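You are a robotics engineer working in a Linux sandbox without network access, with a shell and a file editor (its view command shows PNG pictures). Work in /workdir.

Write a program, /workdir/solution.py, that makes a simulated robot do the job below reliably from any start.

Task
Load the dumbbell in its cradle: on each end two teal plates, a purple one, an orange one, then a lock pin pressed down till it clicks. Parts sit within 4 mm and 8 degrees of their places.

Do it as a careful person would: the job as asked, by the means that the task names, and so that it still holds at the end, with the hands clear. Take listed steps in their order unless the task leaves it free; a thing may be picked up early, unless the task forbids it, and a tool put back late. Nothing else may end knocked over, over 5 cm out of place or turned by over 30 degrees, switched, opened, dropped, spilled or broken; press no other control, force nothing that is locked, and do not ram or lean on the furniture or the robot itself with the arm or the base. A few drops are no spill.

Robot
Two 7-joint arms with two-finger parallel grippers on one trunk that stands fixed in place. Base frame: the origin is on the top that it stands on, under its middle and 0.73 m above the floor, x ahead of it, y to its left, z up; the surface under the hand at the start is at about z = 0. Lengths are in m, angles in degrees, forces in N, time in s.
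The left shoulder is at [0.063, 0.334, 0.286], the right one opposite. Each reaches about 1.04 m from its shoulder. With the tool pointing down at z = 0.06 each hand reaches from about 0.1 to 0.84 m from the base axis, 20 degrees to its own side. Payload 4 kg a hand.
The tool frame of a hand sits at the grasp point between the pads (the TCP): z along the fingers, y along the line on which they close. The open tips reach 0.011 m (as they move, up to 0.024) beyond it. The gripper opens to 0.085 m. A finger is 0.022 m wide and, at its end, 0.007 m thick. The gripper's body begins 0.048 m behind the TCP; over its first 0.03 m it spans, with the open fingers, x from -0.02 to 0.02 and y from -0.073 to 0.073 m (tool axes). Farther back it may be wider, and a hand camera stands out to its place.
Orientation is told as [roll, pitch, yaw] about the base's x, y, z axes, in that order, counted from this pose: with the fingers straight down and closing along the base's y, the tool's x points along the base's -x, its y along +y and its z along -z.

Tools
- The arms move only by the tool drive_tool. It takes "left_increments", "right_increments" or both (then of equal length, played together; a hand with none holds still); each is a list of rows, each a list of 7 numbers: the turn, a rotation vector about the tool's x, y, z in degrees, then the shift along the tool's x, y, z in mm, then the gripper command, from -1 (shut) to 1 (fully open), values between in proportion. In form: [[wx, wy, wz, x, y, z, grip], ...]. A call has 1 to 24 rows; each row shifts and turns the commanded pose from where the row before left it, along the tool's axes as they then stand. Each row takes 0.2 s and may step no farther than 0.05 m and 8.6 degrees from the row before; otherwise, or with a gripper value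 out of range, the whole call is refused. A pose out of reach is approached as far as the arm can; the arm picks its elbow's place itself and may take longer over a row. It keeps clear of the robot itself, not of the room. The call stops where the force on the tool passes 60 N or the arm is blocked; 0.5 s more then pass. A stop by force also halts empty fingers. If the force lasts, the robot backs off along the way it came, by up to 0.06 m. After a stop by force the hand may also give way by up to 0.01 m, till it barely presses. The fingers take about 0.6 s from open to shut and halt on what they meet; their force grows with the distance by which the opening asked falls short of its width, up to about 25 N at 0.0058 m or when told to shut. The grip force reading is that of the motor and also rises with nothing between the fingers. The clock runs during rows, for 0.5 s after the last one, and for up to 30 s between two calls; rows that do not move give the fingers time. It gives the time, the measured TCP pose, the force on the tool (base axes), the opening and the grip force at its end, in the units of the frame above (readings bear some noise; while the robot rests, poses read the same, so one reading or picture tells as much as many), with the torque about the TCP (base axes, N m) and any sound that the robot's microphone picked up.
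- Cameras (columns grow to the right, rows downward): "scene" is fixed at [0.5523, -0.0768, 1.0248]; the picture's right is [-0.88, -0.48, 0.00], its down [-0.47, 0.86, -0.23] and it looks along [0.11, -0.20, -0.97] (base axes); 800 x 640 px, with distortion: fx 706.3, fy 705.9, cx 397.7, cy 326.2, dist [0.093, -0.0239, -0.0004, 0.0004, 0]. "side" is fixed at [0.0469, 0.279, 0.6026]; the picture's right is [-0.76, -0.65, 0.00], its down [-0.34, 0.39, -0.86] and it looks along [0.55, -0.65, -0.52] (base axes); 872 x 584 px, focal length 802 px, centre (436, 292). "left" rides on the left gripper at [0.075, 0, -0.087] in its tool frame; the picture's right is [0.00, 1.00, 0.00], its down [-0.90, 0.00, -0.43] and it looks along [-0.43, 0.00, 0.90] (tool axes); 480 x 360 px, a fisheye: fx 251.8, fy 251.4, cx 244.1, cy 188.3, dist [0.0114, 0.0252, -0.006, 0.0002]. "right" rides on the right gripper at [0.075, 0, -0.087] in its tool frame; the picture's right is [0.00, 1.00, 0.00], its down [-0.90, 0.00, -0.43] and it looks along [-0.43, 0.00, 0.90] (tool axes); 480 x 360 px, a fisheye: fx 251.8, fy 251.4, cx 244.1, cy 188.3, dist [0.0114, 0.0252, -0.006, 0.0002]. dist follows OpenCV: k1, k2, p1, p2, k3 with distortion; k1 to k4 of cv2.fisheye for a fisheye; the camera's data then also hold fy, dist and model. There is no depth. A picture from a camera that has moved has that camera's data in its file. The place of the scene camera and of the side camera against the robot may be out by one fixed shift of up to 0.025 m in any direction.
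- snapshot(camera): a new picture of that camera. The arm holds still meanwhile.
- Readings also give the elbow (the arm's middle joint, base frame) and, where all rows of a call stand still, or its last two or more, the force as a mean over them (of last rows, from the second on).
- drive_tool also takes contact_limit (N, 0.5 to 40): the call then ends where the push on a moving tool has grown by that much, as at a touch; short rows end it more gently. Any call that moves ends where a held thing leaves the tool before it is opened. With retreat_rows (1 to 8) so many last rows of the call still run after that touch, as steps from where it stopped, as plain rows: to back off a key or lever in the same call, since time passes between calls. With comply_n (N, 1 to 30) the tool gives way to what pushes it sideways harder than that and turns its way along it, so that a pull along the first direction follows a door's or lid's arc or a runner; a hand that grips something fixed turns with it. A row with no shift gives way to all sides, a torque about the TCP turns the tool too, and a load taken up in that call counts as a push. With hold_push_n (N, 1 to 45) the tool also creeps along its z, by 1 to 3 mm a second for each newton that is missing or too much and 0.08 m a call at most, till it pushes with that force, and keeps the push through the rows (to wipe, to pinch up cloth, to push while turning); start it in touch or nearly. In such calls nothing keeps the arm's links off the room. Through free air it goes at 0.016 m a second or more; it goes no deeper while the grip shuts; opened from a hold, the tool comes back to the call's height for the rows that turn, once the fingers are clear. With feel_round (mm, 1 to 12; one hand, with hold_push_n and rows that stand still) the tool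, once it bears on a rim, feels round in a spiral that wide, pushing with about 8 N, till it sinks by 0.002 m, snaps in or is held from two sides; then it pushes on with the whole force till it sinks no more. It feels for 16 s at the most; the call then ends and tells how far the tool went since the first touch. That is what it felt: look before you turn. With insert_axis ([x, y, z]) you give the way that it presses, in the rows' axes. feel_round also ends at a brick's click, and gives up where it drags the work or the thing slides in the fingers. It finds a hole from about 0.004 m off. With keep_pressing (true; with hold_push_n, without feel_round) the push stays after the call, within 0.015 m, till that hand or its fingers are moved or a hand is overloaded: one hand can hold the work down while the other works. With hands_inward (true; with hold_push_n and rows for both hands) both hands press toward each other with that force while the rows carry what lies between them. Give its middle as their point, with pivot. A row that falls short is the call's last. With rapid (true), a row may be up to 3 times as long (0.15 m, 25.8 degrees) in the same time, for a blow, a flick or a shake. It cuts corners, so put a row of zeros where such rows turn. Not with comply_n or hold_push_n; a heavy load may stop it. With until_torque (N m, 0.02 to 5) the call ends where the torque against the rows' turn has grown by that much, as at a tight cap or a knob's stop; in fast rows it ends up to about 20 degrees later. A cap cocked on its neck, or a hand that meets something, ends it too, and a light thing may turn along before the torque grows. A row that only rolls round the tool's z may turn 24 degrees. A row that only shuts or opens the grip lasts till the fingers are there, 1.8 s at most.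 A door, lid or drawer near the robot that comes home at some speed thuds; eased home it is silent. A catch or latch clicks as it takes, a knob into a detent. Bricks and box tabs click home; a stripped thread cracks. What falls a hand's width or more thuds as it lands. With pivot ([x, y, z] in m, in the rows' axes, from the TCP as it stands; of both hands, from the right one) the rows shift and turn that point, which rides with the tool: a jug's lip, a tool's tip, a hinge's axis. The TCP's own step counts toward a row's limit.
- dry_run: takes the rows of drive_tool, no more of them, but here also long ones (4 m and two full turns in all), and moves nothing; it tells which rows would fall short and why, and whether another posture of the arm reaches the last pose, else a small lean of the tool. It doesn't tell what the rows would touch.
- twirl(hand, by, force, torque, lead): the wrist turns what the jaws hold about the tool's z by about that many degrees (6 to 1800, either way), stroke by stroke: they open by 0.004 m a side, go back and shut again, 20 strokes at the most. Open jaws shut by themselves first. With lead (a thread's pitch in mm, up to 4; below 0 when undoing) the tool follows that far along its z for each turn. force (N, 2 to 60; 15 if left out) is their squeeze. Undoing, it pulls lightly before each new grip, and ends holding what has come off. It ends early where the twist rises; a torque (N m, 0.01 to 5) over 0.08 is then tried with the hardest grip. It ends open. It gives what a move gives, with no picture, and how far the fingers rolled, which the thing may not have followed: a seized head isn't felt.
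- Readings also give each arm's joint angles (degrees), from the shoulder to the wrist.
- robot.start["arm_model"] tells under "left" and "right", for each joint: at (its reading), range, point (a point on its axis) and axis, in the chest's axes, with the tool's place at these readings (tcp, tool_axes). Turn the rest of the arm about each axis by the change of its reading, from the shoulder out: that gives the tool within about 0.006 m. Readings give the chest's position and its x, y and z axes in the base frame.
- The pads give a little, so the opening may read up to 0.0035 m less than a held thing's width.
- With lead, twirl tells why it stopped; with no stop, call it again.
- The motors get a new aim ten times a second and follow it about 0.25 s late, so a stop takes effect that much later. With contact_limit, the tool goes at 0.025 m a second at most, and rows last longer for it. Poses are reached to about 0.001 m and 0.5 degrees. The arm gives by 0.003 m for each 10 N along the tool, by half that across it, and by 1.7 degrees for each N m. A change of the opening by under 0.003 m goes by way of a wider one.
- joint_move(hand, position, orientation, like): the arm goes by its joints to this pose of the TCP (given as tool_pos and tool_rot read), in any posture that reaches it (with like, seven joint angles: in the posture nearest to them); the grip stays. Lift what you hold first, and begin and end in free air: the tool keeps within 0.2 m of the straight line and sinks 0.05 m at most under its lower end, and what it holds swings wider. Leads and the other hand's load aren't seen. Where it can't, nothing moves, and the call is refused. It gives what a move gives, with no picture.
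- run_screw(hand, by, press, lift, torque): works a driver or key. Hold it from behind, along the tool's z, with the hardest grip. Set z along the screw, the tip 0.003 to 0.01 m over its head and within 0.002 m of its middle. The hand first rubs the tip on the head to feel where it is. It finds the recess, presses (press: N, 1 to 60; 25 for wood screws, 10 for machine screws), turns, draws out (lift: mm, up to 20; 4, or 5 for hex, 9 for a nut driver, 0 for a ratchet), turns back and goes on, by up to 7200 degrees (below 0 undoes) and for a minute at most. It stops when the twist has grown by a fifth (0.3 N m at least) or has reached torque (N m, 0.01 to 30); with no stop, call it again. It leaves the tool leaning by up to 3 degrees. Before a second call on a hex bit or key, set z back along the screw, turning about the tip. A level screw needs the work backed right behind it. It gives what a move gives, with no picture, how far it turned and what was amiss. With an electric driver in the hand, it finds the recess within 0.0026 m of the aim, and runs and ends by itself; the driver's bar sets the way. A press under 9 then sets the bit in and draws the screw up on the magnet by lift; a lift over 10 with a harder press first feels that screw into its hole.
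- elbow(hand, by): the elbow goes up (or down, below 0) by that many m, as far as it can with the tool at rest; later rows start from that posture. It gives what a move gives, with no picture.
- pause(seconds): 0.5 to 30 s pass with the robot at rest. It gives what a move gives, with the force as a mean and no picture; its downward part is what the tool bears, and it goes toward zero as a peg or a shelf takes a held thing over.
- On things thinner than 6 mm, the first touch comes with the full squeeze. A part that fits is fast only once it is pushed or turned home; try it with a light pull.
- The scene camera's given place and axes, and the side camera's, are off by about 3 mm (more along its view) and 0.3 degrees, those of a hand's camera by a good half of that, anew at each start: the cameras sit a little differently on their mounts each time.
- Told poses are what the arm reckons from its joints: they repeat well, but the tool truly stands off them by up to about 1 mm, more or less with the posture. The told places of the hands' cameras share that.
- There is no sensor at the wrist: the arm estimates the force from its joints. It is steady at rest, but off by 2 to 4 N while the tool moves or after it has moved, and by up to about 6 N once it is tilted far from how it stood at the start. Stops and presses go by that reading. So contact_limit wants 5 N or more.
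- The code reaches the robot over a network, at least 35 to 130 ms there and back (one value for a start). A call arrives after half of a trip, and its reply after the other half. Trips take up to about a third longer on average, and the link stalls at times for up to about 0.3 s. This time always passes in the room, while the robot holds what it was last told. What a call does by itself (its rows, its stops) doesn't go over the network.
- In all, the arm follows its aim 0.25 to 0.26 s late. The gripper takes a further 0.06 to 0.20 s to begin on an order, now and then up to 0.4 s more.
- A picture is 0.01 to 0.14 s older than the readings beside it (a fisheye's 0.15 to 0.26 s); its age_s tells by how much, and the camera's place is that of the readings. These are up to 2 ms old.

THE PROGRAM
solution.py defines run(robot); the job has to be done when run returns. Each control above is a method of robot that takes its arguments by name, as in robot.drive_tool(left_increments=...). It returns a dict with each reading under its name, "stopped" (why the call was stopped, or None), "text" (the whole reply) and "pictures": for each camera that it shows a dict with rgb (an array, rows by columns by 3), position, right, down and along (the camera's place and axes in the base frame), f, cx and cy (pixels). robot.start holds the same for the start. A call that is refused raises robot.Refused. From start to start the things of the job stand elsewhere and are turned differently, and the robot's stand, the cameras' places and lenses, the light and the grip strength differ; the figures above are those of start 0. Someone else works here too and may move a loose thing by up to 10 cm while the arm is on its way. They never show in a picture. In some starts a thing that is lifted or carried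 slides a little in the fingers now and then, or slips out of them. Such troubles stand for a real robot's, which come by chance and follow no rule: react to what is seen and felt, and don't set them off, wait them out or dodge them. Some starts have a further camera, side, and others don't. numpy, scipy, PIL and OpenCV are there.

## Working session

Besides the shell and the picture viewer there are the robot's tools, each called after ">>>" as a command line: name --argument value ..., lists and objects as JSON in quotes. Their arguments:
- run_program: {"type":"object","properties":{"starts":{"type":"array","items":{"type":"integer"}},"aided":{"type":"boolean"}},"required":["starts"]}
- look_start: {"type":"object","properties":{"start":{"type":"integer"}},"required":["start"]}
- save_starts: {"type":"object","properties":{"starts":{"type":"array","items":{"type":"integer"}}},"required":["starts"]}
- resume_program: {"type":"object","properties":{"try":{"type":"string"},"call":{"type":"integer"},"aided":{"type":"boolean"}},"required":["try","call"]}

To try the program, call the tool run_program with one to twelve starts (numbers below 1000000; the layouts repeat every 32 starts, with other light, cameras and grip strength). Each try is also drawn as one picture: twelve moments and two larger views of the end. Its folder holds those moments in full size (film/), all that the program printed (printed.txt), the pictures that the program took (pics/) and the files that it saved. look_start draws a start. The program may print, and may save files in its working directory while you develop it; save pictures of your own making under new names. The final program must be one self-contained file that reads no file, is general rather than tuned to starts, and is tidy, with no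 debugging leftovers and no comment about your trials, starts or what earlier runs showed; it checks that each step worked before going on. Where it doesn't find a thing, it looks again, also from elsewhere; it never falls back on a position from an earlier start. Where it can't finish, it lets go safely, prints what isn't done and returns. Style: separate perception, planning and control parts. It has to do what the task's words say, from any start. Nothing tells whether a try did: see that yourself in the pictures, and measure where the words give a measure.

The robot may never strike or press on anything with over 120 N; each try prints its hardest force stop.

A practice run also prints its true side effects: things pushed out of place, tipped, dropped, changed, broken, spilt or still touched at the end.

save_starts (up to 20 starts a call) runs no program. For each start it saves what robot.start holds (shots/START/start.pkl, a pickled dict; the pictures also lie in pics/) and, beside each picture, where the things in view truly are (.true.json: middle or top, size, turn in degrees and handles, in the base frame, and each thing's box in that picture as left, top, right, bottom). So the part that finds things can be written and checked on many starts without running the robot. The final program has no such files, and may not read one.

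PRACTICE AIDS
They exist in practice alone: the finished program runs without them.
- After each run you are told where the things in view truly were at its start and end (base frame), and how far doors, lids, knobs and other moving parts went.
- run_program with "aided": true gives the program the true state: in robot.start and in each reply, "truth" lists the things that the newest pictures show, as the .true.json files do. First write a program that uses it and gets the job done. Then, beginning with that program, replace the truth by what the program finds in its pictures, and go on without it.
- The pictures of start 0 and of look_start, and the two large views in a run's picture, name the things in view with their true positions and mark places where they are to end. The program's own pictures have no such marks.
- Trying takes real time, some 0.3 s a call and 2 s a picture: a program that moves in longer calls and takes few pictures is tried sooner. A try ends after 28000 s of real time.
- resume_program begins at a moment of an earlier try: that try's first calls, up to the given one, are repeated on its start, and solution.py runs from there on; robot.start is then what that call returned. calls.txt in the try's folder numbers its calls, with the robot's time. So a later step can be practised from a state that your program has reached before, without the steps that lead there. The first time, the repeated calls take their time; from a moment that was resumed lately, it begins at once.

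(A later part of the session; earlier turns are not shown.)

```bash
cd /workdir && cat src/54_planner.py src/56_agenda.py src/60_arm.py
```

```text
# ======================================================================================
# Planning, part 3: motions that keep clear of everything
# ======================================================================================

Placement = namedtuple("Placement", "berth seat short")
Transfer = namedtuple("Transfer", "thing grasp placement")
Haul = namedtuple("Haul", "rack grasp goal")
Stroke = namedtuple("Stroke", "thing opening start end")

HOVER, RETREAT, LIFT = 70 * MM, 60 * MM, 30 * MM
TRAVEL_MARGIN = 16 * MM
STEEPEST_LEAN = 66
STRADDLE_OPENING = 28 * MM

# The room behind the cradle in which the leaflet leans, in the cradle's frame.
BACKDROP = Shape([prism((-420, 420), [(-42, 0), (-217, 270), (-400, 270), (-400, 0)])])


@functools.lru_cache(maxsize=None)
def hand_skin(gap_mm):
    return np.vstack([gripper_shape(gap_mm).skin, WRIST.skin])


class Planner:
    """Plans among a set of things. Close work keeps the margin; chance varies the choices."""

    def __init__(self, reach, things, margin, chance=lambda: 0.0):
        self.reach, self.things, self.margin, self.chance = reach, list(things), margin, chance
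        backdrops = [Thing("backdrop", BACKDROP, thing.frame) for thing in things if thing.kind == "cradle"]
        self.obstacles = {obstacle: obstacle.bounds for obstacle in (BENCH, *backdrops, *things)}

    def supposing(self, gone=(), added=()):
        things = [thing for thing in self.things if thing not in gone]
        return Planner(self.reach, [*things, *added], self.margin, self.chance)

    def _touched(self, points, margin, ignored=()):
        """The obstacles that come nearer to the points than the margin."""
        coordinates = np.ascontiguousarray(points.T)
        for obstacle, (low, high) in self.obstacles.items():
            if obstacle not in ignored:
                near = np.ones(len(points), bool)
                for values, least, most in zip(coordinates, low - margin, high + margin):
                    near &= (values > least) & (values < most)
                if near.any() and obstacle.clearance(points[near], margin + MM) < margin:
                    yield obstacle

    def _sweeps(self, skin, frames, margin, ignored=()):
        """Whether the points keep the margin in all the frames."""
        return not any(any(self._touched(apply(frame, skin), margin, ignored)) for frame in frames)

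    def _passes(self, opening, *waypoints, ignored=()):
        """Whether the hand can go straight from pose to pose in close work."""
        tools = [waypoints[0], *self.reach.path(waypoints, 10 * MM)]
        return self.reach.allows(waypoints) and self._sweeps(hand_skin(round(opening / MM)), tools, self.margin, ignored)

    def route(self, start, end, opening, load=None):
        """Waypoints up, across and down, as low as is safe. The load is a thing in the tool frame."""
        skin = hand_skin(round(opening / MM))
        skin = skin if load is None else np.vstack([skin, load.skin])
        beside = [list(self._touched(apply(tool, skin), MM)) for tool in (start, end)]
        for height in np.arange(max(start[2, 3], end[2, 3]), 0.42, 15 * MM):
            ends = [self.reach.within(shifted(tool, (height - tool[2, 3]) * Z)) for tool in (start, end)]
            across = [ends[0], *map(self.reach.within, self.reach.path(ends, 40 * MM))]
            margin = np.clip(np.linalg.norm(ends[1][:3, 3] - ends[0][:3, 3]) / 2, MM, TRAVEL_MARGIN)
            if self.reach.allows(across[1:]) and self._sweeps(skin, [*ends, *self.reach.path(across, 20 * MM)], margin):
                legs = [self.reach.path(leg, 10 * MM) for leg in ((start, ends[0]), (end, ends[1]))]
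                if all(self._sweeps(skin, leg, MM, near) for leg, near in zip(legs, beside)):
                    return [*across, end]
        return None

    def can_grip(self, thing, grasp):
        tool = thing.frame @ grasp.stance
        return (self._passes(grasp.width, tool, ignored=[thing]) and self._passes(grasp.opening, tool)
                and self._passes(grasp.opening, tool, self.reach.backed(tool, HOVER)))

    def lifted(self, tool):
        return self.reach.within(shifted(tool, LIFT * Z))

    def _is_vacant(self, thing, berth, seat):
        """Whether the thing itself can slide into the seat."""
        frames = [berth.frame(seat, short) for short in np.arange(3 * MM, berth.lead + 5 * MM, 5 * MM)]
        others = [obstacle for obstacle in self.obstacles if obstacle.kind in ("backdrop", berth.host.kind)]
        return self._sweeps(thing.shape.skin, frames, 0, [thing, *others])

    def placement(self, thing, grasp, berth, seat):
        """How far the hand can take the thing into the seat and still let go; None if not far enough."""
        def tool(short):
            return berth.frame(seat, short) @ grasp.hold

        opening = grasp.width + RELEASE_PLAY
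        if not self._passes(grasp.width, tool(berth.slack), tool(berth.lead), ignored=[thing]):
            return None
        for short in np.arange(0, berth.slack + MM / 2, MM):
            if self._passes(opening, tool(short), ignored=[thing]):
                clear = self._passes(opening, tool(short), self.reach.backed(tool(short), RETREAT), ignored=[thing])
                return Placement(berth, seat, short) if clear else None
        return None

    def transfer(self, thing, berth):
        """The easiest way to take the thing to the berth, or None."""
        if not self._is_vacant(thing, berth, berth.seats[0]):
            return None
        grasps = list(grasps_for(thing))
        stances, holds = (np.array(frames) for frames in zip(*(grasp[:2] for grasp in grasps)))
        places = berth.host.frame @ berth.seats @ holds[:, None]
        lined_up = pose(-berth.lead * berth.host.frame[:3, :3] @ berth.inward) @ places
        costs = self.reach.effort(thing.frame @ stances) + [grasp.cost + self.chance() for grasp in grasps]
        costs = costs[:, None] + np.maximum(self.reach.effort(places), self.reach.effort(lined_up))
        costs[lean_of(places) > STEEPEST_LEAN] = np.inf
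        gripped = set()
        while np.isfinite(costs.min()):
            chosen, seat = np.unravel_index(costs.argmin(), costs.shape)
            grasp = grasps[chosen]
            if chosen not in gripped and not self.can_grip(thing, grasp):
                costs[chosen] = np.inf
                continue
            gripped.add(chosen)
            placement = self.placement(thing, grasp, berth, berth.seats[seat])
            if placement and self.carry(thing, grasp, self.lifted(thing.frame @ grasp.stance), placement):
                return Transfer(thing, grasp, placement)
            costs[(np.abs(places - places[chosen, seat]) < [0.03, 0.03, 0.03, 3 * MM]).all((2, 3))] = np.inf
        return None

    def carry(self, thing, grasp, start, placement):
        """The route of a held thing to where it is lined up."""
        berth = placement.berth
        end = berth.frame(placement.seat, berth.lead) @ grasp.hold
        return self.supposing([thing]).route(start, end, grasp.width, thing.at(inverse(grasp.hold)))

    def haul(self, rack, riders, goal):
        """Slides a rack, with what stands in it, straight to the goal."""
        shift = goal[:3, 3] - rack.position
        frames = [pose(share * shift) for share in np.linspace(0, 1, 13)[1:]]
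        points = np.vstack([thing.skin for thing in (rack, *riders)])
        if not self._sweeps(points, frames, self.margin, [BENCH, rack, *riders]):
            return None
        for grasp in sorted(grasps_for(rack), key=lambda g: g.cost + self.reach.effort(rack.frame @ g.stance)):
            start, end = rack.frame @ grasp.stance, goal @ grasp.stance
            if (self.can_grip(rack, grasp)
                    and self._passes(grasp.opening, start, end, self.reach.backed(end, RETREAT),
                                     ignored=[rack, *riders])):
                return Haul(rack, grasp, goal)
        return None

    def _stroke(self, thing, opening, pairs, ignored):
        for start, end in sorted(pairs, key=lambda pair: self.reach.effort(pair[0]) + self.chance()):
            if self._passes(opening, self.reach.backed(start, HOVER), start, end, ignored=ignored):
                return Stroke(thing, opening, start, end)
        return None

    def shove(self, bar, end, plates):
        """Pushes the plates of one end home with the sides of the fingers, astride the sleeve."""
        half = PLATE_THICKNESS[plates[-1].kind] / 2
        now, home = end * apply(inverse(bar.frame), plates[-1].position)[0], plate_place(len(plates) - 1)
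        pairs = []
        for spin, flip in itertools.product(range(-40, 41, 10), (1, -1)):
            axes = turn(X, spin) @ axes_from(-Z, flip * Y)
            pairs.append([bar.frame @ pose(axes @ [0, 0, 7 * MM - finger_reach(STRADDLE_OPENING)]
                                           + end * (middle + half + FINGER_HALF_WIDTH) * X, axes)
                          for middle in (now + 9 * MM, home)])
        return self._stroke(plates[-1], STRADDLE_OPENING, pairs, plates)

    def press(self, bar, end, pin):
        """Presses a pin down with the tips of the shut fingers, clear of the plates."""
        top = pin_mouth(end) + PIN_HEAD * Z + end * 4.5 * MM * X
        rise = apply(inverse(bar.frame), pin.position)[2] + PIN_HEAD / 2 - top[2]
        pairs = []
        for spin, flip in itertools.product((0, -8, 8, -16, 16), (1, -1)):
            axes = turn(X, spin) @ axes_from(-Z, flip * Y)
            pairs.append([bar.frame @ pose(top + above * Z - finger_reach(0) * axes[:, 2], axes)
                          for above in (rise + 8 * MM, 0)])
        return self._stroke(pin, 0.0, pairs, [pin])

    def vantage(self, target, yaw, slant, distance):
        """A clear pose from which the camera looks at the target, slanted towards its own side."""
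        for less, farther in itertools.product((0, 8, 16, 24), (0, 0.04, 0.08)):
            axes = downward(yaw)
            axes = turn(axes[:, 1], angle_between(Z, CAMERA_SIGHT) - slant + less) @ axes
            for lean in range(0, 45, 5):
                outward = turn(np.cross(target - self.reach.shoulder, Z), lean)
                tool = viewpoint(target, outward @ axes, distance + farther)
                if self.reach.allows(tool):
                    if self._sweeps(hand_skin(round(FULL_OPENING / MM)), [tool], TRAVEL_MARGIN):
                        return tool
                    break
        return None
# ======================================================================================
# Planning, part 4: what to do next
# ======================================================================================

MARGINS = (2.5 * MM, 1.2 * MM, 0.0)


class Agenda:
    """Chooses the next step from the state of the scene."""

    def __init__(self, reach, scene):
        self.reach, self.scene = reach, scene
        self.rack_homes = []
        self.setbacks = 0
        self._random = np.random.default_rng(0)

    def planner(self, margin=MARGINS[0]):
        return Planner(self.reach, self.scene.things, margin, lambda: min(self.setbacks, 3) * self._random.random())

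    def next_step(self):
        """The first step that can be done, with as wide a margin as possible; None if there is none."""
        steps = (step for margin in MARGINS for step in self._options(self.planner(margin)))
        return next(filter(None, steps), None)

    def undone(self):
        """What is still to do, in words."""
        if self.scene.missing():
            return [f"not found: {kind}" for kind in self.scene.missing()]
        dumbbell = Dumbbell(self.scene)
        left = [] if dumbbell.seated else ["the bar is not seated in the cradle"]
        for end, name in ENDS.items():
            left += [f"a {colour} plate is not on the {name} end"
                     for colour in LOADING_ORDER[len(dumbbell.plates(end)):]]
            if not dumbbell.in_order(end) or not dumbbell.is_tight(end):
                left.append(f"the plates on the {name} end are not in their places")
            if not dumbbell.is_locked(end):
                left.append(f"the {name} end is not locked")
        return left + ["a rack is not back in its place" for _ in self._strayed_racks()]

    def _options(self, planner):
        dumbbell = Dumbbell(self.scene)
        if not all(map(dumbbell.in_order, ENDS)):
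            return
        for end in ENDS:
            if not dumbbell.is_tight(end):
                yield planner.shove(dumbbell.bar, end, dumbbell.plates(end))
                return
        loose_pins = [pin for pin in self.scene.of("pin") if pin not in map(dumbbell.pin, ENDS)]
        fewest = min(len(dumbbell.plates(end)) for end in ENDS)
        if fewest < len(LOADING_ORDER):
            for pin in loose_pins:
                if (np.abs(apply(inverse(dumbbell.cradle.frame), pin.position)[:2]) < (0.165, 0.075)).all():
                    yield from self._parking(planner, pin)
            if dumbbell.seated:
                yield from self._clearing_for(self._loading, planner, loose_pins)
            else:
                yield from self._clearing_for(self._seating, planner, loose_pins)
            return
        for end in ENDS:
            if dumbbell.pin(end) and not dumbbell.is_locked(end):
                yield planner.press(dumbbell.bar, end, dumbbell.pin(end))
                return
        for end, pin in itertools.product(ENDS, loose_pins):
            if not dumbbell.pin(end) and is_upright(pin):
                yield planner.transfer(pin, hole_berth(dumbbell.bar, pin_mouth(end), 9 * MM))
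        for pin in loose_pins:
            yield from self._parking(planner, pin)
        for rack, home in self._strayed_racks():
            yield planner.haul(rack, self.scene.riders(rack), home)

    def _clearing_for(self, options, planner, pins):
        """The options; failing those, the parking of a pin that stands in their way."""
        yield from options(planner)
        for gone in (*([pin] for pin in pins), pins):
            if any(options(planner.supposing(gone))):
                for pin in gone:
                    yield from self._parking(planner, pin)

    def _seating(self, planner):
        """The bar into the cradle: a quarter turn at a time if it is rolled, by way of a freer place if hemmed in."""
        dumbbell = Dumbbell(self.scene)
        bar, berths = dumbbell.bar, [cradle_berth(dumbbell.cradle)]
        if dumbbell.roll > (100 if dumbbell.in_cradle else 30):
            berths.append(cradle_berth(dumbbell.cradle, (-90, 90)))
        for berth in berths:
            yield planner.transfer(bar, berth)
        for along, up in itertools.product(np.array([30, -30, 50, -50]) * MM, np.array([0, 4, 8]) * MM):
            moved = bar.at(shifted(bar.frame, along * bar.axis + up * Z))
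            aside = planner.transfer(bar, bench_berth([moved.frame]))
            if aside and any(planner.supposing([bar], [moved]).transfer(moved, berth) for berth in berths):
                yield aside

    def _loading(self, planner):
        """The next plate onto the lighter end; if it is out of reach, its rack is drawn nearer."""
        dumbbell = Dumbbell(self.scene)
        end = min(ENDS, key=lambda end: len(dumbbell.plates(end)))
        index = len(dumbbell.plates(end))
        berth = sleeve_berth(dumbbell.bar, end, index)
        loaded = [plate for either in ENDS for plate in dumbbell.plates(either)]
        plates = sorted((plate for plate in self.scene.of(LOADING_ORDER[index]) if plate not in loaded),
                        key=lambda plate: np.linalg.norm(plate.position - dumbbell.bar.position))
        for plate in plates:
            yield planner.transfer(plate, berth)
        for plate in plates:
            if self.scene.rack_of(plate):
                yield from self._fetching(planner, self.scene.rack_of(plate), plate, berth)

    def _fetching(self, planner, rack, plate, berth):
        """Hauls of a rack, shortest first, after which the plate is well within reach."""
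        riders = self.scene.riders(rack)
        nearer = rack.axis * np.sign(rack.axis @ (self.reach.shoulder - rack.position))
        for spare, distance, skew in itertools.product((12 * MM, 3 * MM), np.arange(20, 131, 10) * MM, (0, -20, 20)):
            way = turn(Z, skew) @ nearer
            short = planner.supposing([rack, *riders], [thing.at(shifted(thing.frame, (distance - spare) * way))
                                                        for thing in (rack, *riders) if thing is not plate])
            moved = plate.at(shifted(plate.frame, (distance - spare) * way))
            if short.supposing(added=[moved]).transfer(moved, berth):
                yield planner.haul(rack, riders, shifted(rack.frame, distance * way))

    def _parking(self, planner, pin):
        """The pin into the block of a rack; if it lies badly for that, to a free spot first."""
        if self.scene.rack_of(pin) or not any(planner.can_grip(pin, grasp) for grasp in grasps_for(pin)):
            return
        racks = [rack for rack in self.scene.of("rack")
                 if all(thing.kind != "pin" for thing in self.scene.riders(rack))]
        berths = [hole_berth(rack, RACK_HOLE, 15 * MM)
                  for rack in sorted(racks, key=lambda rack: np.linalg.norm(rack.position - self.reach.shoulder))]
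        for berth in berths:
            yield planner.transfer(pin, berth)
        if not is_upright(pin):
            spot = self.free_spot(pin)
            ways = [heading(degrees) for degrees in range(0, 360, 45)]
            for way in sorted(ways, key=lambda way: angle_between(way, pin.axis)):
                laid = pin.at(pose(spot, axes_along(way)))
                if any(planner.supposing([pin], [laid]).transfer(laid, berth) for berth in berths):
                    yield planner.transfer(pin, bench_berth(spun(spot, [way], 15)))

    def free_spot(self, pin):
        """The place for a pin's head on the bench, before the cradle's ends, that has most room round it."""
        spots = apply(self.scene.one("cradle").frame,
                      lattice((*range(-260, -179, 20), 180, 200), range(0, 121, 20), [PIN_RADIUS / MM]))
        room = [min(thing.clearance(spot[None], 70 * MM) for thing in self.scene.things) for spot in spots]
        return spots[np.argmax(room - 0.02 * np.linalg.norm(spots - pin.position, axis=1))]

    def _strayed_racks(self):
        """The racks that were hauled away, each with the frame that it came from."""
        for home in self.rack_homes:
            rack = min(self.scene.of("rack"), key=lambda rack: np.linalg.norm(rack.position - home[:3, 3]))
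            if np.linalg.norm(rack.position - home[:3, 3]) > 12 * MM:
                yield rack, pose(home[:3, 3], rack.frame[:3, :3])
# ======================================================================================
# Control: one arm
# ======================================================================================

class Trouble(Exception):
    """A step did not go as planned."""


class Arm:
    """Moves one hand in the base frame and keeps its latest readings."""

    MAX_ROWS = 24

    def __init__(self, robot, hand):
        self.robot, self.hand = robot, hand
        self.reply = robot.start
        self.reach = Reach(robot.start, hand)
        self.camera = Camera()
        self.aim = self.tool
        self.opening = self.gap

    def _read(self, name):
        return np.array(self.reply[f"{self.hand}_{name}"], float)

    @property
    def tool(self):
        axes = Rotation.from_euler("xyz", self._read("tool_rot"), degrees=True).as_matrix()
        return pose(self._read("tool_pos"), axes @ DOWN)

    @property
    def force(self):
        return self._read("wrist_force")

    @property
    def gap(self):
        return float(self._read("finger_gap"))

    @property
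    def gripper(self):
        return Thing("gripper", gripper_shape(round(self.gap / MM)), self.tool)

    def _row(self, start, end):
        twist = pose_twist(inverse(start) @ end)
        command = np.clip(2 * self.opening / FULL_OPENING - 1, -1, 1)
        return [float(v) for v in (*np.degrees(twist[3:]), *(twist[:3] / MM), command)]

    def follow(self, poses, **options):
        """Drives through the poses, one row each. Returns why it stopped early, or None."""
        for first in range(0, len(poses), self.MAX_ROWS):
            batch = poses[first:first + self.MAX_ROWS]
            rows = [self._row(a, b) for a, b in zip([self.aim, *batch], batch)]
            self.reply = self.robot.drive_tool(**{f"{self.hand}_increments": rows}, **options)
            if self.reply["stopped"]:
                self.aim = self.tool
                return self.reply["stopped"]
            self.aim = batch[-1]
        return None

    def move(self, *waypoints, step=30 * MM, rest=0):
        """Moves through free air, then stands still for some rows."""
        poses = self.reach.path([self.aim, *waypoints], step)
        stopped = self.follow(poses + [poses[-1]] * rest)
        if stopped:
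            raise Trouble(f"the {self.hand} arm was stopped: {stopped}")
        off, askew = separation(self.tool, self.aim)
        if off > 8 * MM or askew > 4:
            self.aim = self.tool
            raise Trouble(f"the {self.hand} arm fell short by {off / MM:.0f} mm")

    def set_opening(self, opening):
        self.opening = opening
        self.follow([self.aim])

    def look(self, held=()):
        """A picture from the hand's camera; the arm has to be at rest."""
        picture = self.robot.snapshot(camera=self.hand)["pictures"][self.hand]
        return View(picture, self.camera, [self.gripper, *held])
```

```bash
cd /workdir && cat dev/build.py dev/hooks.py dev/lib.py dev/e4.py dev/t_survey.py dev/t_plan.py dev/mk_truth.py; ls runs | tail -20; ls v | head -60
```

```text
import glob,sys
parts=[open(f).read().strip('\n') for f in sorted(glob.glob('/workdir/src/*.py'))]
s='\n\n\n'.join(parts)+'\n'
for f in sys.argv[1:]:
    if f!='--dev': s+='\n'+open(f).read()
if '--dev' in sys.argv: s+=open('/workdir/dev/hooks.py').read()
open('/workdir/solution.py','w').write(s)
compile(s,'solution.py','exec');print(len(s.split('\n')),'lines')

# ---- dev hooks ----
import pickle as _pk, time as _tm, builtins as _bi, traceback as _tb
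_SHOTS=[]; _LOG=[]; _NOTES=[]
def _log(*a):
    _LOG.append(' '.join(str(x) for x in a))
    try:
        with open('log.txt','a') as f: f.write(_LOG[-1]+'\n')
    except Exception: pass
def print(*a,**k): _log('>>',*a); _bi.print(*a,**k)
class _Spy:
    def __init__(s,r):
        s._r=r; s.start=r.start; s.Refused=r.Refused; s.state=r.start; s.n=0
        if 'arm_model' not in r.start: s.start['arm_model']=_pk.load(open('/workdir/shots/0/start.pkl','rb'))['arm_model']
    def __getattr__(s,name):
        f=getattr(s._r,name)
        def g(**k):
            r=f(**k); s.n+=1
            if name=='snapshot':
                p=dict(r['pictures'][k['camera']]);p['cam']=k['camera'];p['tag']='%d:%d'%(len(_SHOTS),s.n)
                p['state']={a:b for a,b in s.state.items() if a not in('pictures','arm_model')};p['truth']=r.get('truth')
                _SHOTS.append(p); _log('  [%d] shot %d %s'%(s.n,len(_SHOTS)-1,k['camera']))
            elif name!='dry_run':
                s.state=r; h='left' if 'left_increments' in k or k.get('hand')=='left' else 'right'
                o={a:b for a,b in k.items() if 'incr' not in a}
                known=('time_s','left','right','chest')
                extra=[l for l in r['text'].split('\n') if not l.startswith(known)]
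                more={a:b for a,b in r.items() if not a.startswith(known+('stopped','text','pictures','truth'))}
                _log('  [%d] %s'%(s.n,name[:5]),len(k.get(h+'_increments',[])),o or '','t',r['time_s'],np.round(np.array(r[h+'_tool_pos'])*1e3,1).tolist(),r[h+'_tool_rot'],'F',r[h+'_wrist_force'],'gap',round(r[h+'_finger_gap']*1e3,1),r[h+'_finger_force'],'q',[round(q) for q in r[h+'_joint angles']],*extra,more or '')
            return r
        return g
import os as _os
if _os.path.exists('/workdir/dev/trace.py'): exec(open('/workdir/dev/trace.py').read())
_run=run
def run(robot):
    t=_tm.time()
    try: _run(_Spy(robot))
    except Exception:
        _log(_tb.format_exc()); _bi.print(_tb.format_exc()[-500:])
    finally:
        _pk.dump(_SHOTS,open('shots.pkl','wb')); _pk.dump(_NOTES,open('notes.pkl','wb')); print('real %.0f s, cpu %.0f s'%(_tm.time()-t,_tm.process_time()))
import sys,glob,pickle,json,os
sys.path.insert(0,'/workdir/dev')
for f in sorted(glob.glob('/workdir/src/*.py')):
    exec(compile(open(f).read(),f,'exec'))
from mont import mont
from cam import load,truth
def tool_of(st,h='right'):
    return pose(st[h+'_tool_pos'],Rotation.from_euler('xyz',st[h+'_tool_rot'],degrees=True).as_matrix()@np.diag([-1.,1,-1]))
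def shots(run): return pickle.load(open(glob.glob(f'/workdir/runs/{run}*/shots.pkl')[0],'rb'))
def img(v,s=1):
    im=np.clip(v.rgb[:,:,::-1]*190,0,255).astype(np.uint8)
    return cv2.resize(im,None,fx=s,fy=s,interpolation=cv2.INTER_CUBIC) if s!=1 else im.copy()
def dots(im,px,s,col,r=1):
    for p in px:
        if np.all(np.abs(p)<1e4): cv2.circle(im,tuple(np.round(((p+.5)*s-.5)*16).astype(int).tolist()),int(r*16),col,-1,cv2.LINE_AA,4)
def wire(im,v,t,s,col=(0,255,0),hide=True):
    for so in t.shape.solids:
        if len(so.normals)<14: P=so._along_edges(slice(None),1.5*MM)[0]
        else: P=so.outline(apply(inverse(t.frame),v.eye),1.5*MM)[0]
        P=apply(t.frame,P)
        if hide and len(P): P=P[v.sees(P,[t])]
        dots(im,v.project(P),s,col,.7)
    for sp in t.shape.spots:
        dots(im,v.project(apply(t.frame,sp.outline(apply(inverse(t.frame),v.eye),MM)[0])),s,(0,255,255),.7)
def orthov(v,frame,x0,x1,y0,y1,res=.2,grid=10):
    xs=np.arange(x0,x1,res);ys=np.arange(y1,y0,-res);A,B=np.meshgrid(xs,ys)
    px=v.project(apply(frame,np.stack([A,B,0*A],-1)*MM)).astype(np.float32)
    im=cv2.remap(img(v),px,None,cv2.INTER_CUBIC)
    im=(255*(im/255.)**.7).astype(np.uint8)
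    o=im.copy()
    for g in np.arange(np.ceil(x0/grid)*grid,x1,grid):
        c=int(round((g-x0)/res));o[:,min(c,o.shape[1]-1)]=(0,255,0)
    for g in np.arange(np.ceil(y0/grid)*grid,y1,grid):
        r=int(round((y1-g)/res));o[min(r,o.shape[0]-1)]=(0,255,0)
    im=cv2.addWeighted(im,.7,o,.3,0)
    for g in np.arange(np.ceil(x0/grid)*grid,x1,grid): cv2.putText(im,'%d'%g,(int((g-x0)/res)-8,10),0,.35,(0,255,255))
    for g in np.arange(np.ceil(y0/grid)*grid,y1,grid): cv2.putText(im,'%d'%g,(0,int((y1-g)/res)+3),0,.35,(0,255,255))
    return im
def run_shots(name): return pickle.load(open(f'/workdir/runs/{name}/shots.pkl','rb'))
def hand_views(S,cam=None):
    cam=cam or Camera()
    return [View(p,cam,[Thing('gripper',gripper_shape(round(p['state']['right_finger_gap']*1e3)),tool_of(p['state']))]) for p in S if p['cam']=='right']
KINDS={'large weight plate':'teal','medium weight plate':'purple','small weight plate':'orange','dumbbell bar':'bar','lock pin':'pin','bar rest':'rest','plate rack':'rack'}
def centre_of(t):
    return t.position+{'pin':.0125*t.axis,'rest':.0185*Z,'rack':.019*Z}.get(t.kind,0)
def err_to(t,T):
    c=[x for x in T if KINDS.get(x['name'])==t.kind]
    if not c: return np.full(3,np.nan),None
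    x=min(c,key=lambda x:np.linalg.norm(centre_of(t)-x['centre']));return (centre_of(t)-x['centre'])*1e3,x
def vantage(reach,target,yaw,slant,distance):
    for lean in range(0,60,5):
        axes=downward(yaw); axes=turn(axes[:,1],25.5-slant)@axes
        axes=turn(np.cross(target-reach.shoulder,Z),lean)@axes
        tool=viewpoint(target,axes,distance)
        if reach.allows(tool): return tool
def run(robot):
    L=Arm(robot,'left');L.move(pose([.35,.35,.38],L.aim[:3,:3]),step=.048)
    a=Arm(robot,'right');a.reply=L.reply
    a.move(shifted(a.aim,Z*max(0,.33-a.aim[2,3])))
    a.reply=robot.elbow(hand='right',by=0.2)
    a.move(pose([.27,-.36,.33],downward(90)),step=.048)
    v=View(robot.snapshot(camera='scene')['pictures']['scene'],Camera())
    c=Search([v],(.33,-.7),(.8,.0)).candidates('cradle',3)[0][0][:3,3]
    for x,y,yaw,slant,d in ((-.15,.12,90,22,.33),(.15,.12,90,22,.33),(0,.10,180,12,.30),(.19,.18,270,15,.31),(0,.16,270,20,.33),(-.19,.18,270,15,.31)):
        a.move(vantage(a.reach,c+[x,y,0],yaw,slant,d),step=.048,rest=3);a.look()
        robot.snapshot(camera='scene') if 0 else 0
exec(open('/workdir/dev/lib.py').read())
import time
def one(name):
    s=int(name.split('start')[1]);S=run_shots(name);V=hand_views(S);T=truth(s)
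    c=Search([View(S[0],Camera())],(.33,-.7),(.8,.0)).candidates('cradle',3)[0][0][:3,3]
    t0=time.time();sc=Scene();sc.update(V,c[:2]+[-.42,-.12],c[:2]+[.36,.42])
    bar=sc.of('bar');o=[]
    if bar:
        bar=bar[0];bar.frame=pose(bar.position,axes_along(bar.axis));r,h,l=roll_ratings(bar,V,sc.without(bar));b=h.argmax();ok=read_roll(bar,V,sc.without(bar))
        o.append('roll %.0f (true %s) ok %d h %.2f l %.2f %.2f'%(angle_between(bar.frame[:3,2],Z),err_to(bar,T)[1]['tilt'],ok,h[b],l[b],l[(b+60)%120]))
    E=[]
    for t in sc.things:
        e,x=err_to(t,T);a,L=agreement(t,V,sc.things)
        if t.kind in PLATE_RADIUS: E.append(e)
        txt='%s a%.2f e%.0f'%(t.kind[:2],a,np.linalg.norm(e))
        if t.kind=='pin': txt+=' d%.0f'%angle_between(t.axis,-Z if x['tilt']<45 else heading(x['yaw']+90))
        o.append(txt)
    print(name,'t %.0f'%(time.time()-t0),'missing',sc.missing(),'cam',(pose_twist(V[0].camera.correction)*[1e3,1e3,1e3,57.3,57.3,57.3]).round(1),'plate err',np.mean(E,0).round(1),np.std(E,0).round(1),'cradle',(sc.one('cradle').position*1e3).round(1),round(wrapped(bearing(sc.one('cradle').axis),180),1));print('   ',' | '.join(o),flush=True)
    pickle.dump([(t.kind,t.frame) for t in sc.things],open(f'/workdir/v/scene_{name}.pkl','wb'))
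from multiprocessing import Pool
with Pool(2) as P: P.map(one,[os.path.basename(f) for f in sorted(glob.glob('/workdir/runs/'+sys.argv[1]))],1)
exec(open('/workdir/dev/lib.py').read())
import time
R=pickle.load(open('/workdir/v/truth_scenes.pkl','rb'))
def desc(r,t): 
    l,y=r._lean_and_yaw(t);return 'y%.0f l%.0f s%.0f'%(y,lean_of(t),np.linalg.norm(r.span(t))*1e3)
def one(a):
    s,sign=a
    sc=Scene();sc.things=[make(k,f) for k,f in R[s][0]]
    if not sc.of('rest'): sc.things.append(make('rest',pose([.54,-.285,0])))
    bar=sc.one('bar');t=R[s][1][0]
    if t>20: bar.frame=turned(bar.frame,bar.axis,sign*t)
    reach=Reach(load(s),'right');ag=Agenda(reach,sc);out=[];T0=time.time();here=pose([.4,-.3,.25],downward(180))
    for n in range(45):
        t0=time.time();st=None
        for m in MARGINS:
            st=next(filter(None,ag._options(ag.planner(m))),None)
            if st: break
        dt=time.time()-t0
        if st is None: break
        flag=(' M%.1f'%(m*1e3) if m<.002 else '')+(' [%.0fs]'%dt if dt>2.5 else '')
        P=ag.planner()
        if isinstance(st,Transfer):
            p=st.placement;a=st.thing.frame@st.grasp.stance;f=p.berth.frame(p.seat,p.short)
            if not P.route(here,reach.backed(a,HOVER),st.grasp.opening): flag+=' NOROUTE'
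            txt='%s>%s(%s|%s sh%.0f c%.1f)'%(st.thing.kind,p.berth.host.kind,desc(reach,a),desc(reach,f@st.grasp.hold),p.short*1e3,st.grasp.cost)
            here=reach.backed(f@st.grasp.hold,RETREAT)
            st.thing.frame=f
            if st.thing.kind=='pin' and p.berth.host.kind!='bench': st.thing.frame=p.berth.frame(p.seat,.005*(p.berth.host.kind=='bar'))
            if st.thing.kind=='bar' and Dumbbell(sc).seated: st.thing.frame=shifted(sc.one('cradle').frame,SEAT_HEIGHT*Z)
            if st.thing.kind in PLATE_RADIUS and not VERB and not flag: txt=st.thing.kind[0]+'%.0f'%(lean_of(a)/10)
            elif not VERB and not flag and max(lean_of(a),lean_of(f@st.grasp.hold))<5 and st.grasp.cost<1: txt='%s>%s'%(st.thing.kind,p.berth.host.kind)
        elif isinstance(st,Haul):
            d=st.goal[:3,3]-st.rack.position;txt='HAUL%s'%(d[:2]*1e3).round();a=st.rack.frame@st.grasp.stance
            if not P.route(here,reach.backed(a,HOVER),st.grasp.opening): flag+=' NOROUTE'
            if not ag.rack_homes: ag.rack_homes.append(st.rack.frame)
            for x in [*sc.riders(st.rack),st.rack]: x.frame=shifted(x.frame,d)
            here=reach.backed(shifted(a,d),RETREAT)
        else:
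            if not P.route(here,reach.backed(st.start,HOVER),st.opening): flag+=' NOROUTE'
            D=Dumbbell(sc);here=reach.backed(st.end,HOVER);txt='.' if not flag else '.(%s)'%desc(reach,st.start)
            for e in ENDS:
                if st.thing in D.plates(e): st.thing.frame=shifted(st.thing.frame,-e*D.looseness(e)*D.bar.axis)
                if st.thing is D.pin(e): st.thing.frame=shifted(st.thing.frame,-D.pin_rise(e)*Z)
        out.append(txt+flag)
    print(s,sign,'t%.0f'%(time.time()-T0),'UNDONE %s'%ag.undone()[:2] if ag.undone() else 'ok',' '.join(out),flush=True)
VERB='-v' in sys.argv
S=[int(x) for x in sys.argv[1:] if x!='-v'] or range(32)
from multiprocessing import Pool
J=[(s,g) for s in S for g in ((1,-1) if R[s][1][0]>20 else (1,))]
if len(J)==1:
    import cProfile,pstats;cProfile.run("one(J[0])","/tmp/prof");pstats.Stats("/tmp/prof").sort_stats("cumtime").print_stats(22)
else:
    with Pool(2) as P: P.map(one,J,1)
exec(open('/workdir/dev/lib.py').read()); exec(open('/workdir/dev/e_lib.py').read())
def one(s):
    st=load(s);T=truth(s);D=things_from_truth(T)
    D['rack']=[make('rack',pose(p.position*[1,1,0],turn(Z,wrapped(bearing(p.axis),180)+180*i))) for i,p in enumerate(D['purple'])]
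    v=View(st['pictures']['scene'],Camera())
    c=Search([v],(.33,-.7),(.8,.0)).candidates('cradle',3)[0][0]
    known=[t for k in ('teal','purple','orange','rack') for t in D[k]]
    fit(known,[v],[leeway(0,0)]*len(known),[],(8,8,5,3,2),leeway(15,.3))
    c=Search([v],(.33,-.7),(.8,.0)).candidates('cradle',3)[0][0]
    cr=make('cradle',c);fit([cr],[v],[usual_leeway(cr,5,3)]);
    cr.frame=pose(cr.position*[1,1,0],turn(Z,wrapped(bearing(cr.axis),180)))
    tilt=[t['tilt'] for t in T if t['name']=='dumbbell bar']
    things=[cr]+[t for v_ in D.values() for t in v_]
    far=max(D['teal'],key=lambda t:t.position[0]);near=min(D['orange'],key=lambda t:t.position[0])
    r=D['rack']
    if s in(3,): print(s,{k:len(x) for k,x in D.items() if len(x)!=KIT[k][0]},[k for k in KIT if k not in D and k!='cradle'],'cradle',(cr.position[:2]*1e3).round(),round(bearing(cr.axis),1),'far',(far.position[:2]*1e3).round(),round(wrapped(bearing(far.axis),180)),'near',(near.position[:2]*1e3).round(),'gap',round((r[-1].position[0]-r[0].position[0])*1e3-220),'bar',tilt,flush=True)
    return [(t.kind,t.frame) for t in things],tilt
from multiprocessing import Pool
with Pool(2) as P: R=P.map(one,range(32),1)
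pickle.dump(R,open('/workdir/v/truth_scenes.pkl','wb'))
008_start0
008_start14
008_start16
008_start17
008_start18
008_start2
008_start23
008_start3
008_start31
008_start5
008_start8
008_start9
009_start14
009_start15
009_start19
009_start23
009_start31
009_start4
009_start8
009_start9
a.png
b.png
c.png
cal0.pkl
g0.png
g1.png
g2.png
g3.png
lay0.png
lay1.png
m.png
m1.png
m2.png
scene_008_start0.pkl
scene_008_start14.pkl
scene_008_start16.pkl
scene_008_start17.pkl
scene_008_start18.pkl
scene_008_start2.pkl
scene_008_start23.pkl
scene_008_start3.pkl
scene_008_start31.pkl
scene_008_start5.pkl
scene_008_start8.pkl
scene_008_start9.pkl
scene_009_start14.pkl
scene_009_start15.pkl
scene_009_start19.pkl
scene_009_start23.pkl
scene_009_start31.pkl
scene_009_start4.pkl
scene_009_start8.pkl
scene_009_start9.pkl
truth_scenes.pkl
```

View /workdir/start0/pics/000_scene.png

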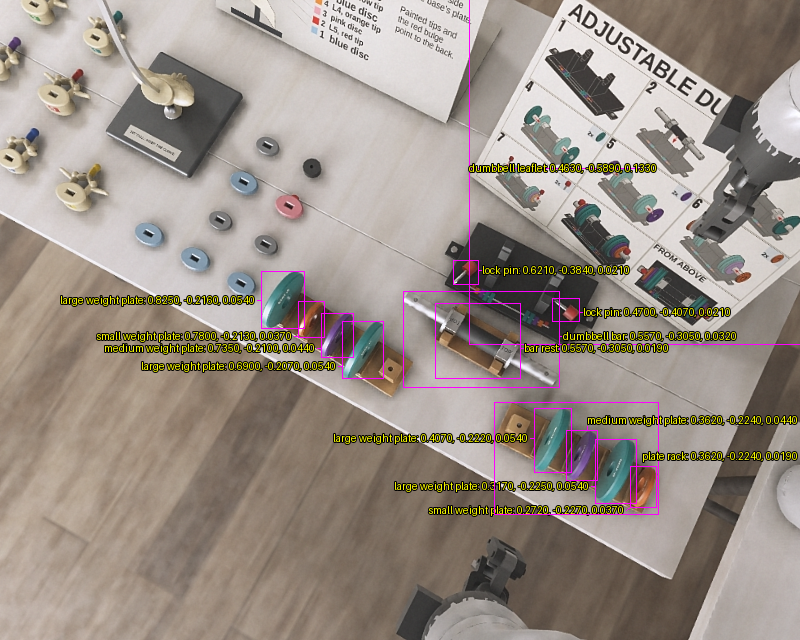

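```bash
cd /workdir && cat dev/e1.py dev/e2.py dev/e3.py dev/e_lib.py; cat runs/007_start22/log.txt | cut -c1-260 | tail -40
```

```text
def run(robot):
    L=Arm(robot,'left');L.move(shifted(L.tool,[-.08,.3,0]))
    a=Arm(robot,'right');a.reply=L.reply
    T=things_from_truth(robot.start['truth']);T['cradle']=[make('cradle',pose([.54,-.412,0]))]
    A=[t for v in T.values() for t in v]
    C=np.array([.54,-.34,.03])
    V=[]
    for yaw in (90,180,270):
        a.move(viewpoint(C,downward(yaw),.27),rest=4);V.append(a.look())
    fit(A,V,[spread(5,3)]*len(A),camera_spread=spread(2,.2))
    print('cam',(pose_twist(a.camera.correction)*[1e3,1e3,1e3,57.3,57.3,57.3]).round(2))
    for t in A: print(t.kind,(t.position*1e3).round(1),round(bearing(t.axis),1))
    bar=T['bar'][0];cr=T['cradle'][0]
    g=pose(bar.position+Z*(finger_reach(.026)-.012),downward(180+wrapped(bearing(bar.axis),180)))
    a.opening=.045;a.move(shifted(g,.08*Z));settle(a,g);grip(a,0)
    a.move(shifted(g,.08*Z),rest=3);shot(a,name='dumbbell bar')
    seat=pose(cr.position*[1,1,0]+Z*SEAT_HEIGHT,cr.frame[:3,:3])
    p=pose(seat[:3,3]+Z*(finger_reach(.026)-.012),downward(180+bearing(cr.axis)))
    a.move(shifted(p,.05*Z));settle(a,shifted(p,.025*Z));shot(a,name='dumbbell bar')
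    touch(a,shifted(p,-.008*Z),8);still(a);shot(a,name='dumbbell bar')
    grip(a,.045);a.move(shifted(a.aim,.05*Z),rest=3);v=shot(a,name='dumbbell bar')
    bar.frame=seat.copy();fit([bar],[v],[spread(2,1)],A);print('bar',(bar.position*1e3).round(1))
    plates=[T['teal'][1],T['teal'][0],T['purple'][0],T['orange'][0]]
    face=COLLAR_FACE;ax=-cr.axis
    for pl in plates:
        th=PLATE_THICKNESS[pl.kind]
        up=finger_reach(th)+.015
        g=pose(pl.position+Z*up,downward(270+wrapped(bearing(pl.axis),180)))
        a.opening=th+.012;a.move(shifted(a.aim,(.2-a.aim[2,3])*Z),shifted(g,.09*Z),rest=4);shot(a)
        settle(a,g);grip(a,0)
        a.move(shifted(g,.1*Z),rest=4);shot(a,name=pl.kind and 'weight')
        at=lambda s:pose(bar.position+ax*s+Z*up,downward(270+bearing(cr.axis)))
        s0=BAR_END+th/2+.012
        a.move(shifted(at(s0),.1*Z));settle(a,at(s0));shot(a)
        touch(a,at(face+.019+th/2),8);still(a);shot(a)
        grip(a,th+.007);a.move(shifted(a.aim,.06*Z),rest=4);shot(a,name='weight')
        ps=lambda s:pose(bar.position+ax*s+Z*(finger_reach(.026)-.012),downward(180+bearing(cr.axis)))
        a.opening=.026;s1=face+.019+th+.011+.008
        a.move(shifted(ps(s1),.08*Z));settle(a,ps(s1))
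        touch(a,ps(face+th+.011-.004),12);still(a)
        a.move(shifted(a.aim,ax*.005),shifted(a.aim,ax*.005+.08*Z),rest=4);shot(a,name='weight')
        face+=th
    pin=T['pin'][0]
    up=finger_reach(.018)-.004
    g=pose(pin.position+Z*up+ax*.004,downward(180))
    a.opening=.034;a.move(shifted(a.aim,(.2-a.aim[2,3])*Z),shifted(g,.05*Z),rest=4);shot(a)
    settle(a,g);grip(a,0);a.move(shifted(g,.1*Z),rest=4);shot(a,name='pin')
    p=pose(bar.position+ax*(PIN_HOLE+.004)+Z*(.01+PIN_HEAD/2+up),downward(180))
    a.move(shifted(p,.08*Z));settle(a,shifted(p,.03*Z));shot(a,name='pin')
    touch(a,shifted(p,-.004*Z),8,step=3*MM);still(a);shot(a,name='pin')
    touch(a,shifted(p,-.008*Z),15,step=3*MM);still(a);shot(a,name='pin')
    grip(a,.034);a.move(shifted(a.aim,.06*Z),rest=4);shot(a,name='')
    shot(a,'side',name=' ')
def run(robot):
    print(robot.start.keys())
    a=Arm(robot,'right')
    T=things_from_truth(robot.start['truth']);print({k:len(v) for k,v in T.items()})
    bar=make('bar',pose([.54,-.415,.059]))
    plates=[make(k,pose(c,turn(Z,5))) for k,c in (('teal',[.389,-.213,.054]),('teal',[.299,-.221,.054]),('purple',[.344,-.217,.0445]),('orange',[.255,-.225,.0375]))]
    face=COLLAR_FACE;ax=-X
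    for i,pl in enumerate(plates):
        th=PLATE_THICKNESS[pl.kind]
        up=finger_reach(th)+.015
        g=pose(pl.position+Z*up,downward(270+wrapped(bearing(pl.axis),180)))
        a.opening=th+.012;a.move(shifted(a.aim,(.17-a.aim[2,3])*Z),shifted(g,.09*Z),step=.048)
        settle(a,g);grip(a,0)
        a.move(shifted(g,.1*Z))
        off=[(0,0,0),(0,0,-.0025),(0,.002,.001),(0,-.0015,0)][i]
        at=lambda s:pose(bar.position+ax*s+Z*up+off,downward(270))
        s0=BAR_END+th/2+.008
        a.move(shifted(at(s0),.1*Z),step=.048);settle(a,at(s0));shot(a,name='weight')
        touch(a,at(face+.019+th/2),15);shot(a,name='weight')
        if a.tool[0,3]<.54-BAR_END+.004: 
            a.follow([a.aim]*3,hold_push_n=10,feel_round=5,insert_axis=list(a.aim[:3,:3].T@X))
            touch(a,pose([at(face+.019+th/2)[0,3],*a.tool[1:3,3]],a.aim[:3,:3]),15)
        grip(a,th+.007);a.move(shifted(a.aim,.06*Z),rest=3);shot(a,name='weight')
        ps=lambda s:pose(bar.position+ax*s+Z*(finger_reach(.026)-.012),downward(180))
        a.opening=.026;s1=face+.019+th+.011+.008
        a.move(shifted(ps(s1),.08*Z));settle(a,ps(s1))
        touch(a,ps(face+th+.011-.006),12);shot(a,name=' bar')
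        a.move(shifted(a.aim,ax*.005),shifted(a.aim,ax*.005+.08*Z),rest=4);shot(a,name='weight')
        face+=th
    pin=make('pin',pose([.391,-.323,.0335],axes_along(-Z)))
    up=finger_reach(.018)-.004
    g=pose(pin.position+Z*up+ax*.004,downward(180))
    a.opening=.034;a.move(shifted(a.aim,(.17-a.aim[2,3])*Z),shifted(g,.08*Z),rest=4);shot(a)
    settle(a,g);grip(a,0);a.move(shifted(g,.1*Z),rest=4);shot(a,name='pin')
    p=pose(bar.position+ax*(PIN_HOLE+.004)+Z*(.01+PIN_HEAD/2+up),downward(180))
    a.move(shifted(p,.08*Z));settle(a,shifted(p,.03*Z));shot(a,name='pin')
    touch(a,shifted(p,-.004*Z),8,step=3*MM);still(a);shot(a,name='pin')
    touch(a,shifted(p,-.008*Z),15,step=3*MM);still(a);shot(a,name='pin')
    grip(a,.034);a.move(shifted(a.aim,.06*Z),rest=4);shot(a,name='')
    shot(a,'side',name=' ')
def run(robot):
    L=Arm(robot,'left');L.move(pose([.35,.35,.38],L.aim[:3,:3]),step=.048)
    a=Arm(robot,'right');a.reply=L.reply
    a.move(shifted(a.aim,Z*max(0,.33-a.aim[2,3])),pose([.23,-.36,.33],downward(90)),step=.048)
    v=View(robot.snapshot(camera='scene')['pictures']['scene'],Camera())
    c=Search([v],(.33,-.7),(.8,.0)).candidates('cradle',3)[0][0][:3,3]
    print(c)
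    def at(x,y,z,yaw,lean=(0,0,0)):
        ax=downward(yaw,lean);p=pose(np.array([x,y,z])-ax@CAMERA_PLACE,ax)
        a.move(p,step=.048,rest=3);a.look()
    at(c[0]-.12,c[1]+.01,.33,90)
    at(c[0]+.10,c[1]+.01,.33,90)
    at(c[0]+.06,c[1]+.08,.27,180)
    at(c[0]+.14,c[1]+.19,.33,270)
    at(c[0]-.12,c[1]+.19,.33,270)
    f=lambda p:[*np.degrees(pose_twist(inverse(a.aim)@p)[3:]),*(pose_twist(inverse(a.aim)@p)[:3]*1e3),1]
    r=robot.dry_run(right_increments=[[float(x) for x in f(pose([.83,-.2,.1],downward(270)))],[0,0,0,0,0,-20,1]]);print(r.keys(),r['text'])
def things_from_truth(truth):
    T={}
    for t in truth:
        n=t['name'];c=np.array(t['centre'])
        if 'weight' in n: k={'l':'teal','m':'purple','s':'orange'}[n[0]];f=pose(c,turn(Z,t['yaw']+90))
        elif n=='dumbbell bar': k='bar';f=pose(c,turn(Z,t['yaw']))
        elif n=='bar rest': k='rest';f=pose(c*[1,1,0],turn(Z,t['yaw']))
        elif n=='lock pin':
            k='pin';d=-Z if t['tilt']<45 else heading(t['yaw']+90);f=pose(c-.0125*d,axes_along(d))
        elif n=='plate rack': k='rack';f=pose(c*[1,1,0],turn(Z,wrapped(t['yaw'],180)+(180 if c[0]>.56 else 0)))
        else: continue
        T.setdefault(k,[]).append(make(k,f))
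    for v in T.values(): v.sort(key=lambda t:t.position[0])
    return T
def tr(a,name=''):
    for t in a.reply.get('truth') or []:
        if name in t['name']: print('     truth',t['name'],t['centre'],t['yaw'],t['tilt'])
def shot(a,cam='right',name=None):
    r=a.robot.snapshot(camera=cam)
    if name:
        for t in r.get('truth') or []:
            if name in t['name']: print('     truth',t['name'],t['centre'],t['yaw'],t['tilt'])
    return View(r['pictures'][cam],a.camera if cam=='right' else Camera(),[a.gripper])
def settle(a,target):
    a.move(target,rest=3);a.aim=a.tool;a.move(target,rest=2)
def touch(a,target,limit=8,step=5*MM,**k):
    r=a.follow(a.reach.path([a.aim,target],step),contact_limit=limit,**k);print('  touch ->',r,((a.tool[:3,3]-target[:3,3])*1e3).round(1));return r
def still(a,n=3): a.follow([a.aim]*n)
def grip(a,w):
    a.opening=w;a.follow([a.aim]);still(a,2)cat: runs/007_start22/log.txt: No such file or directory
```

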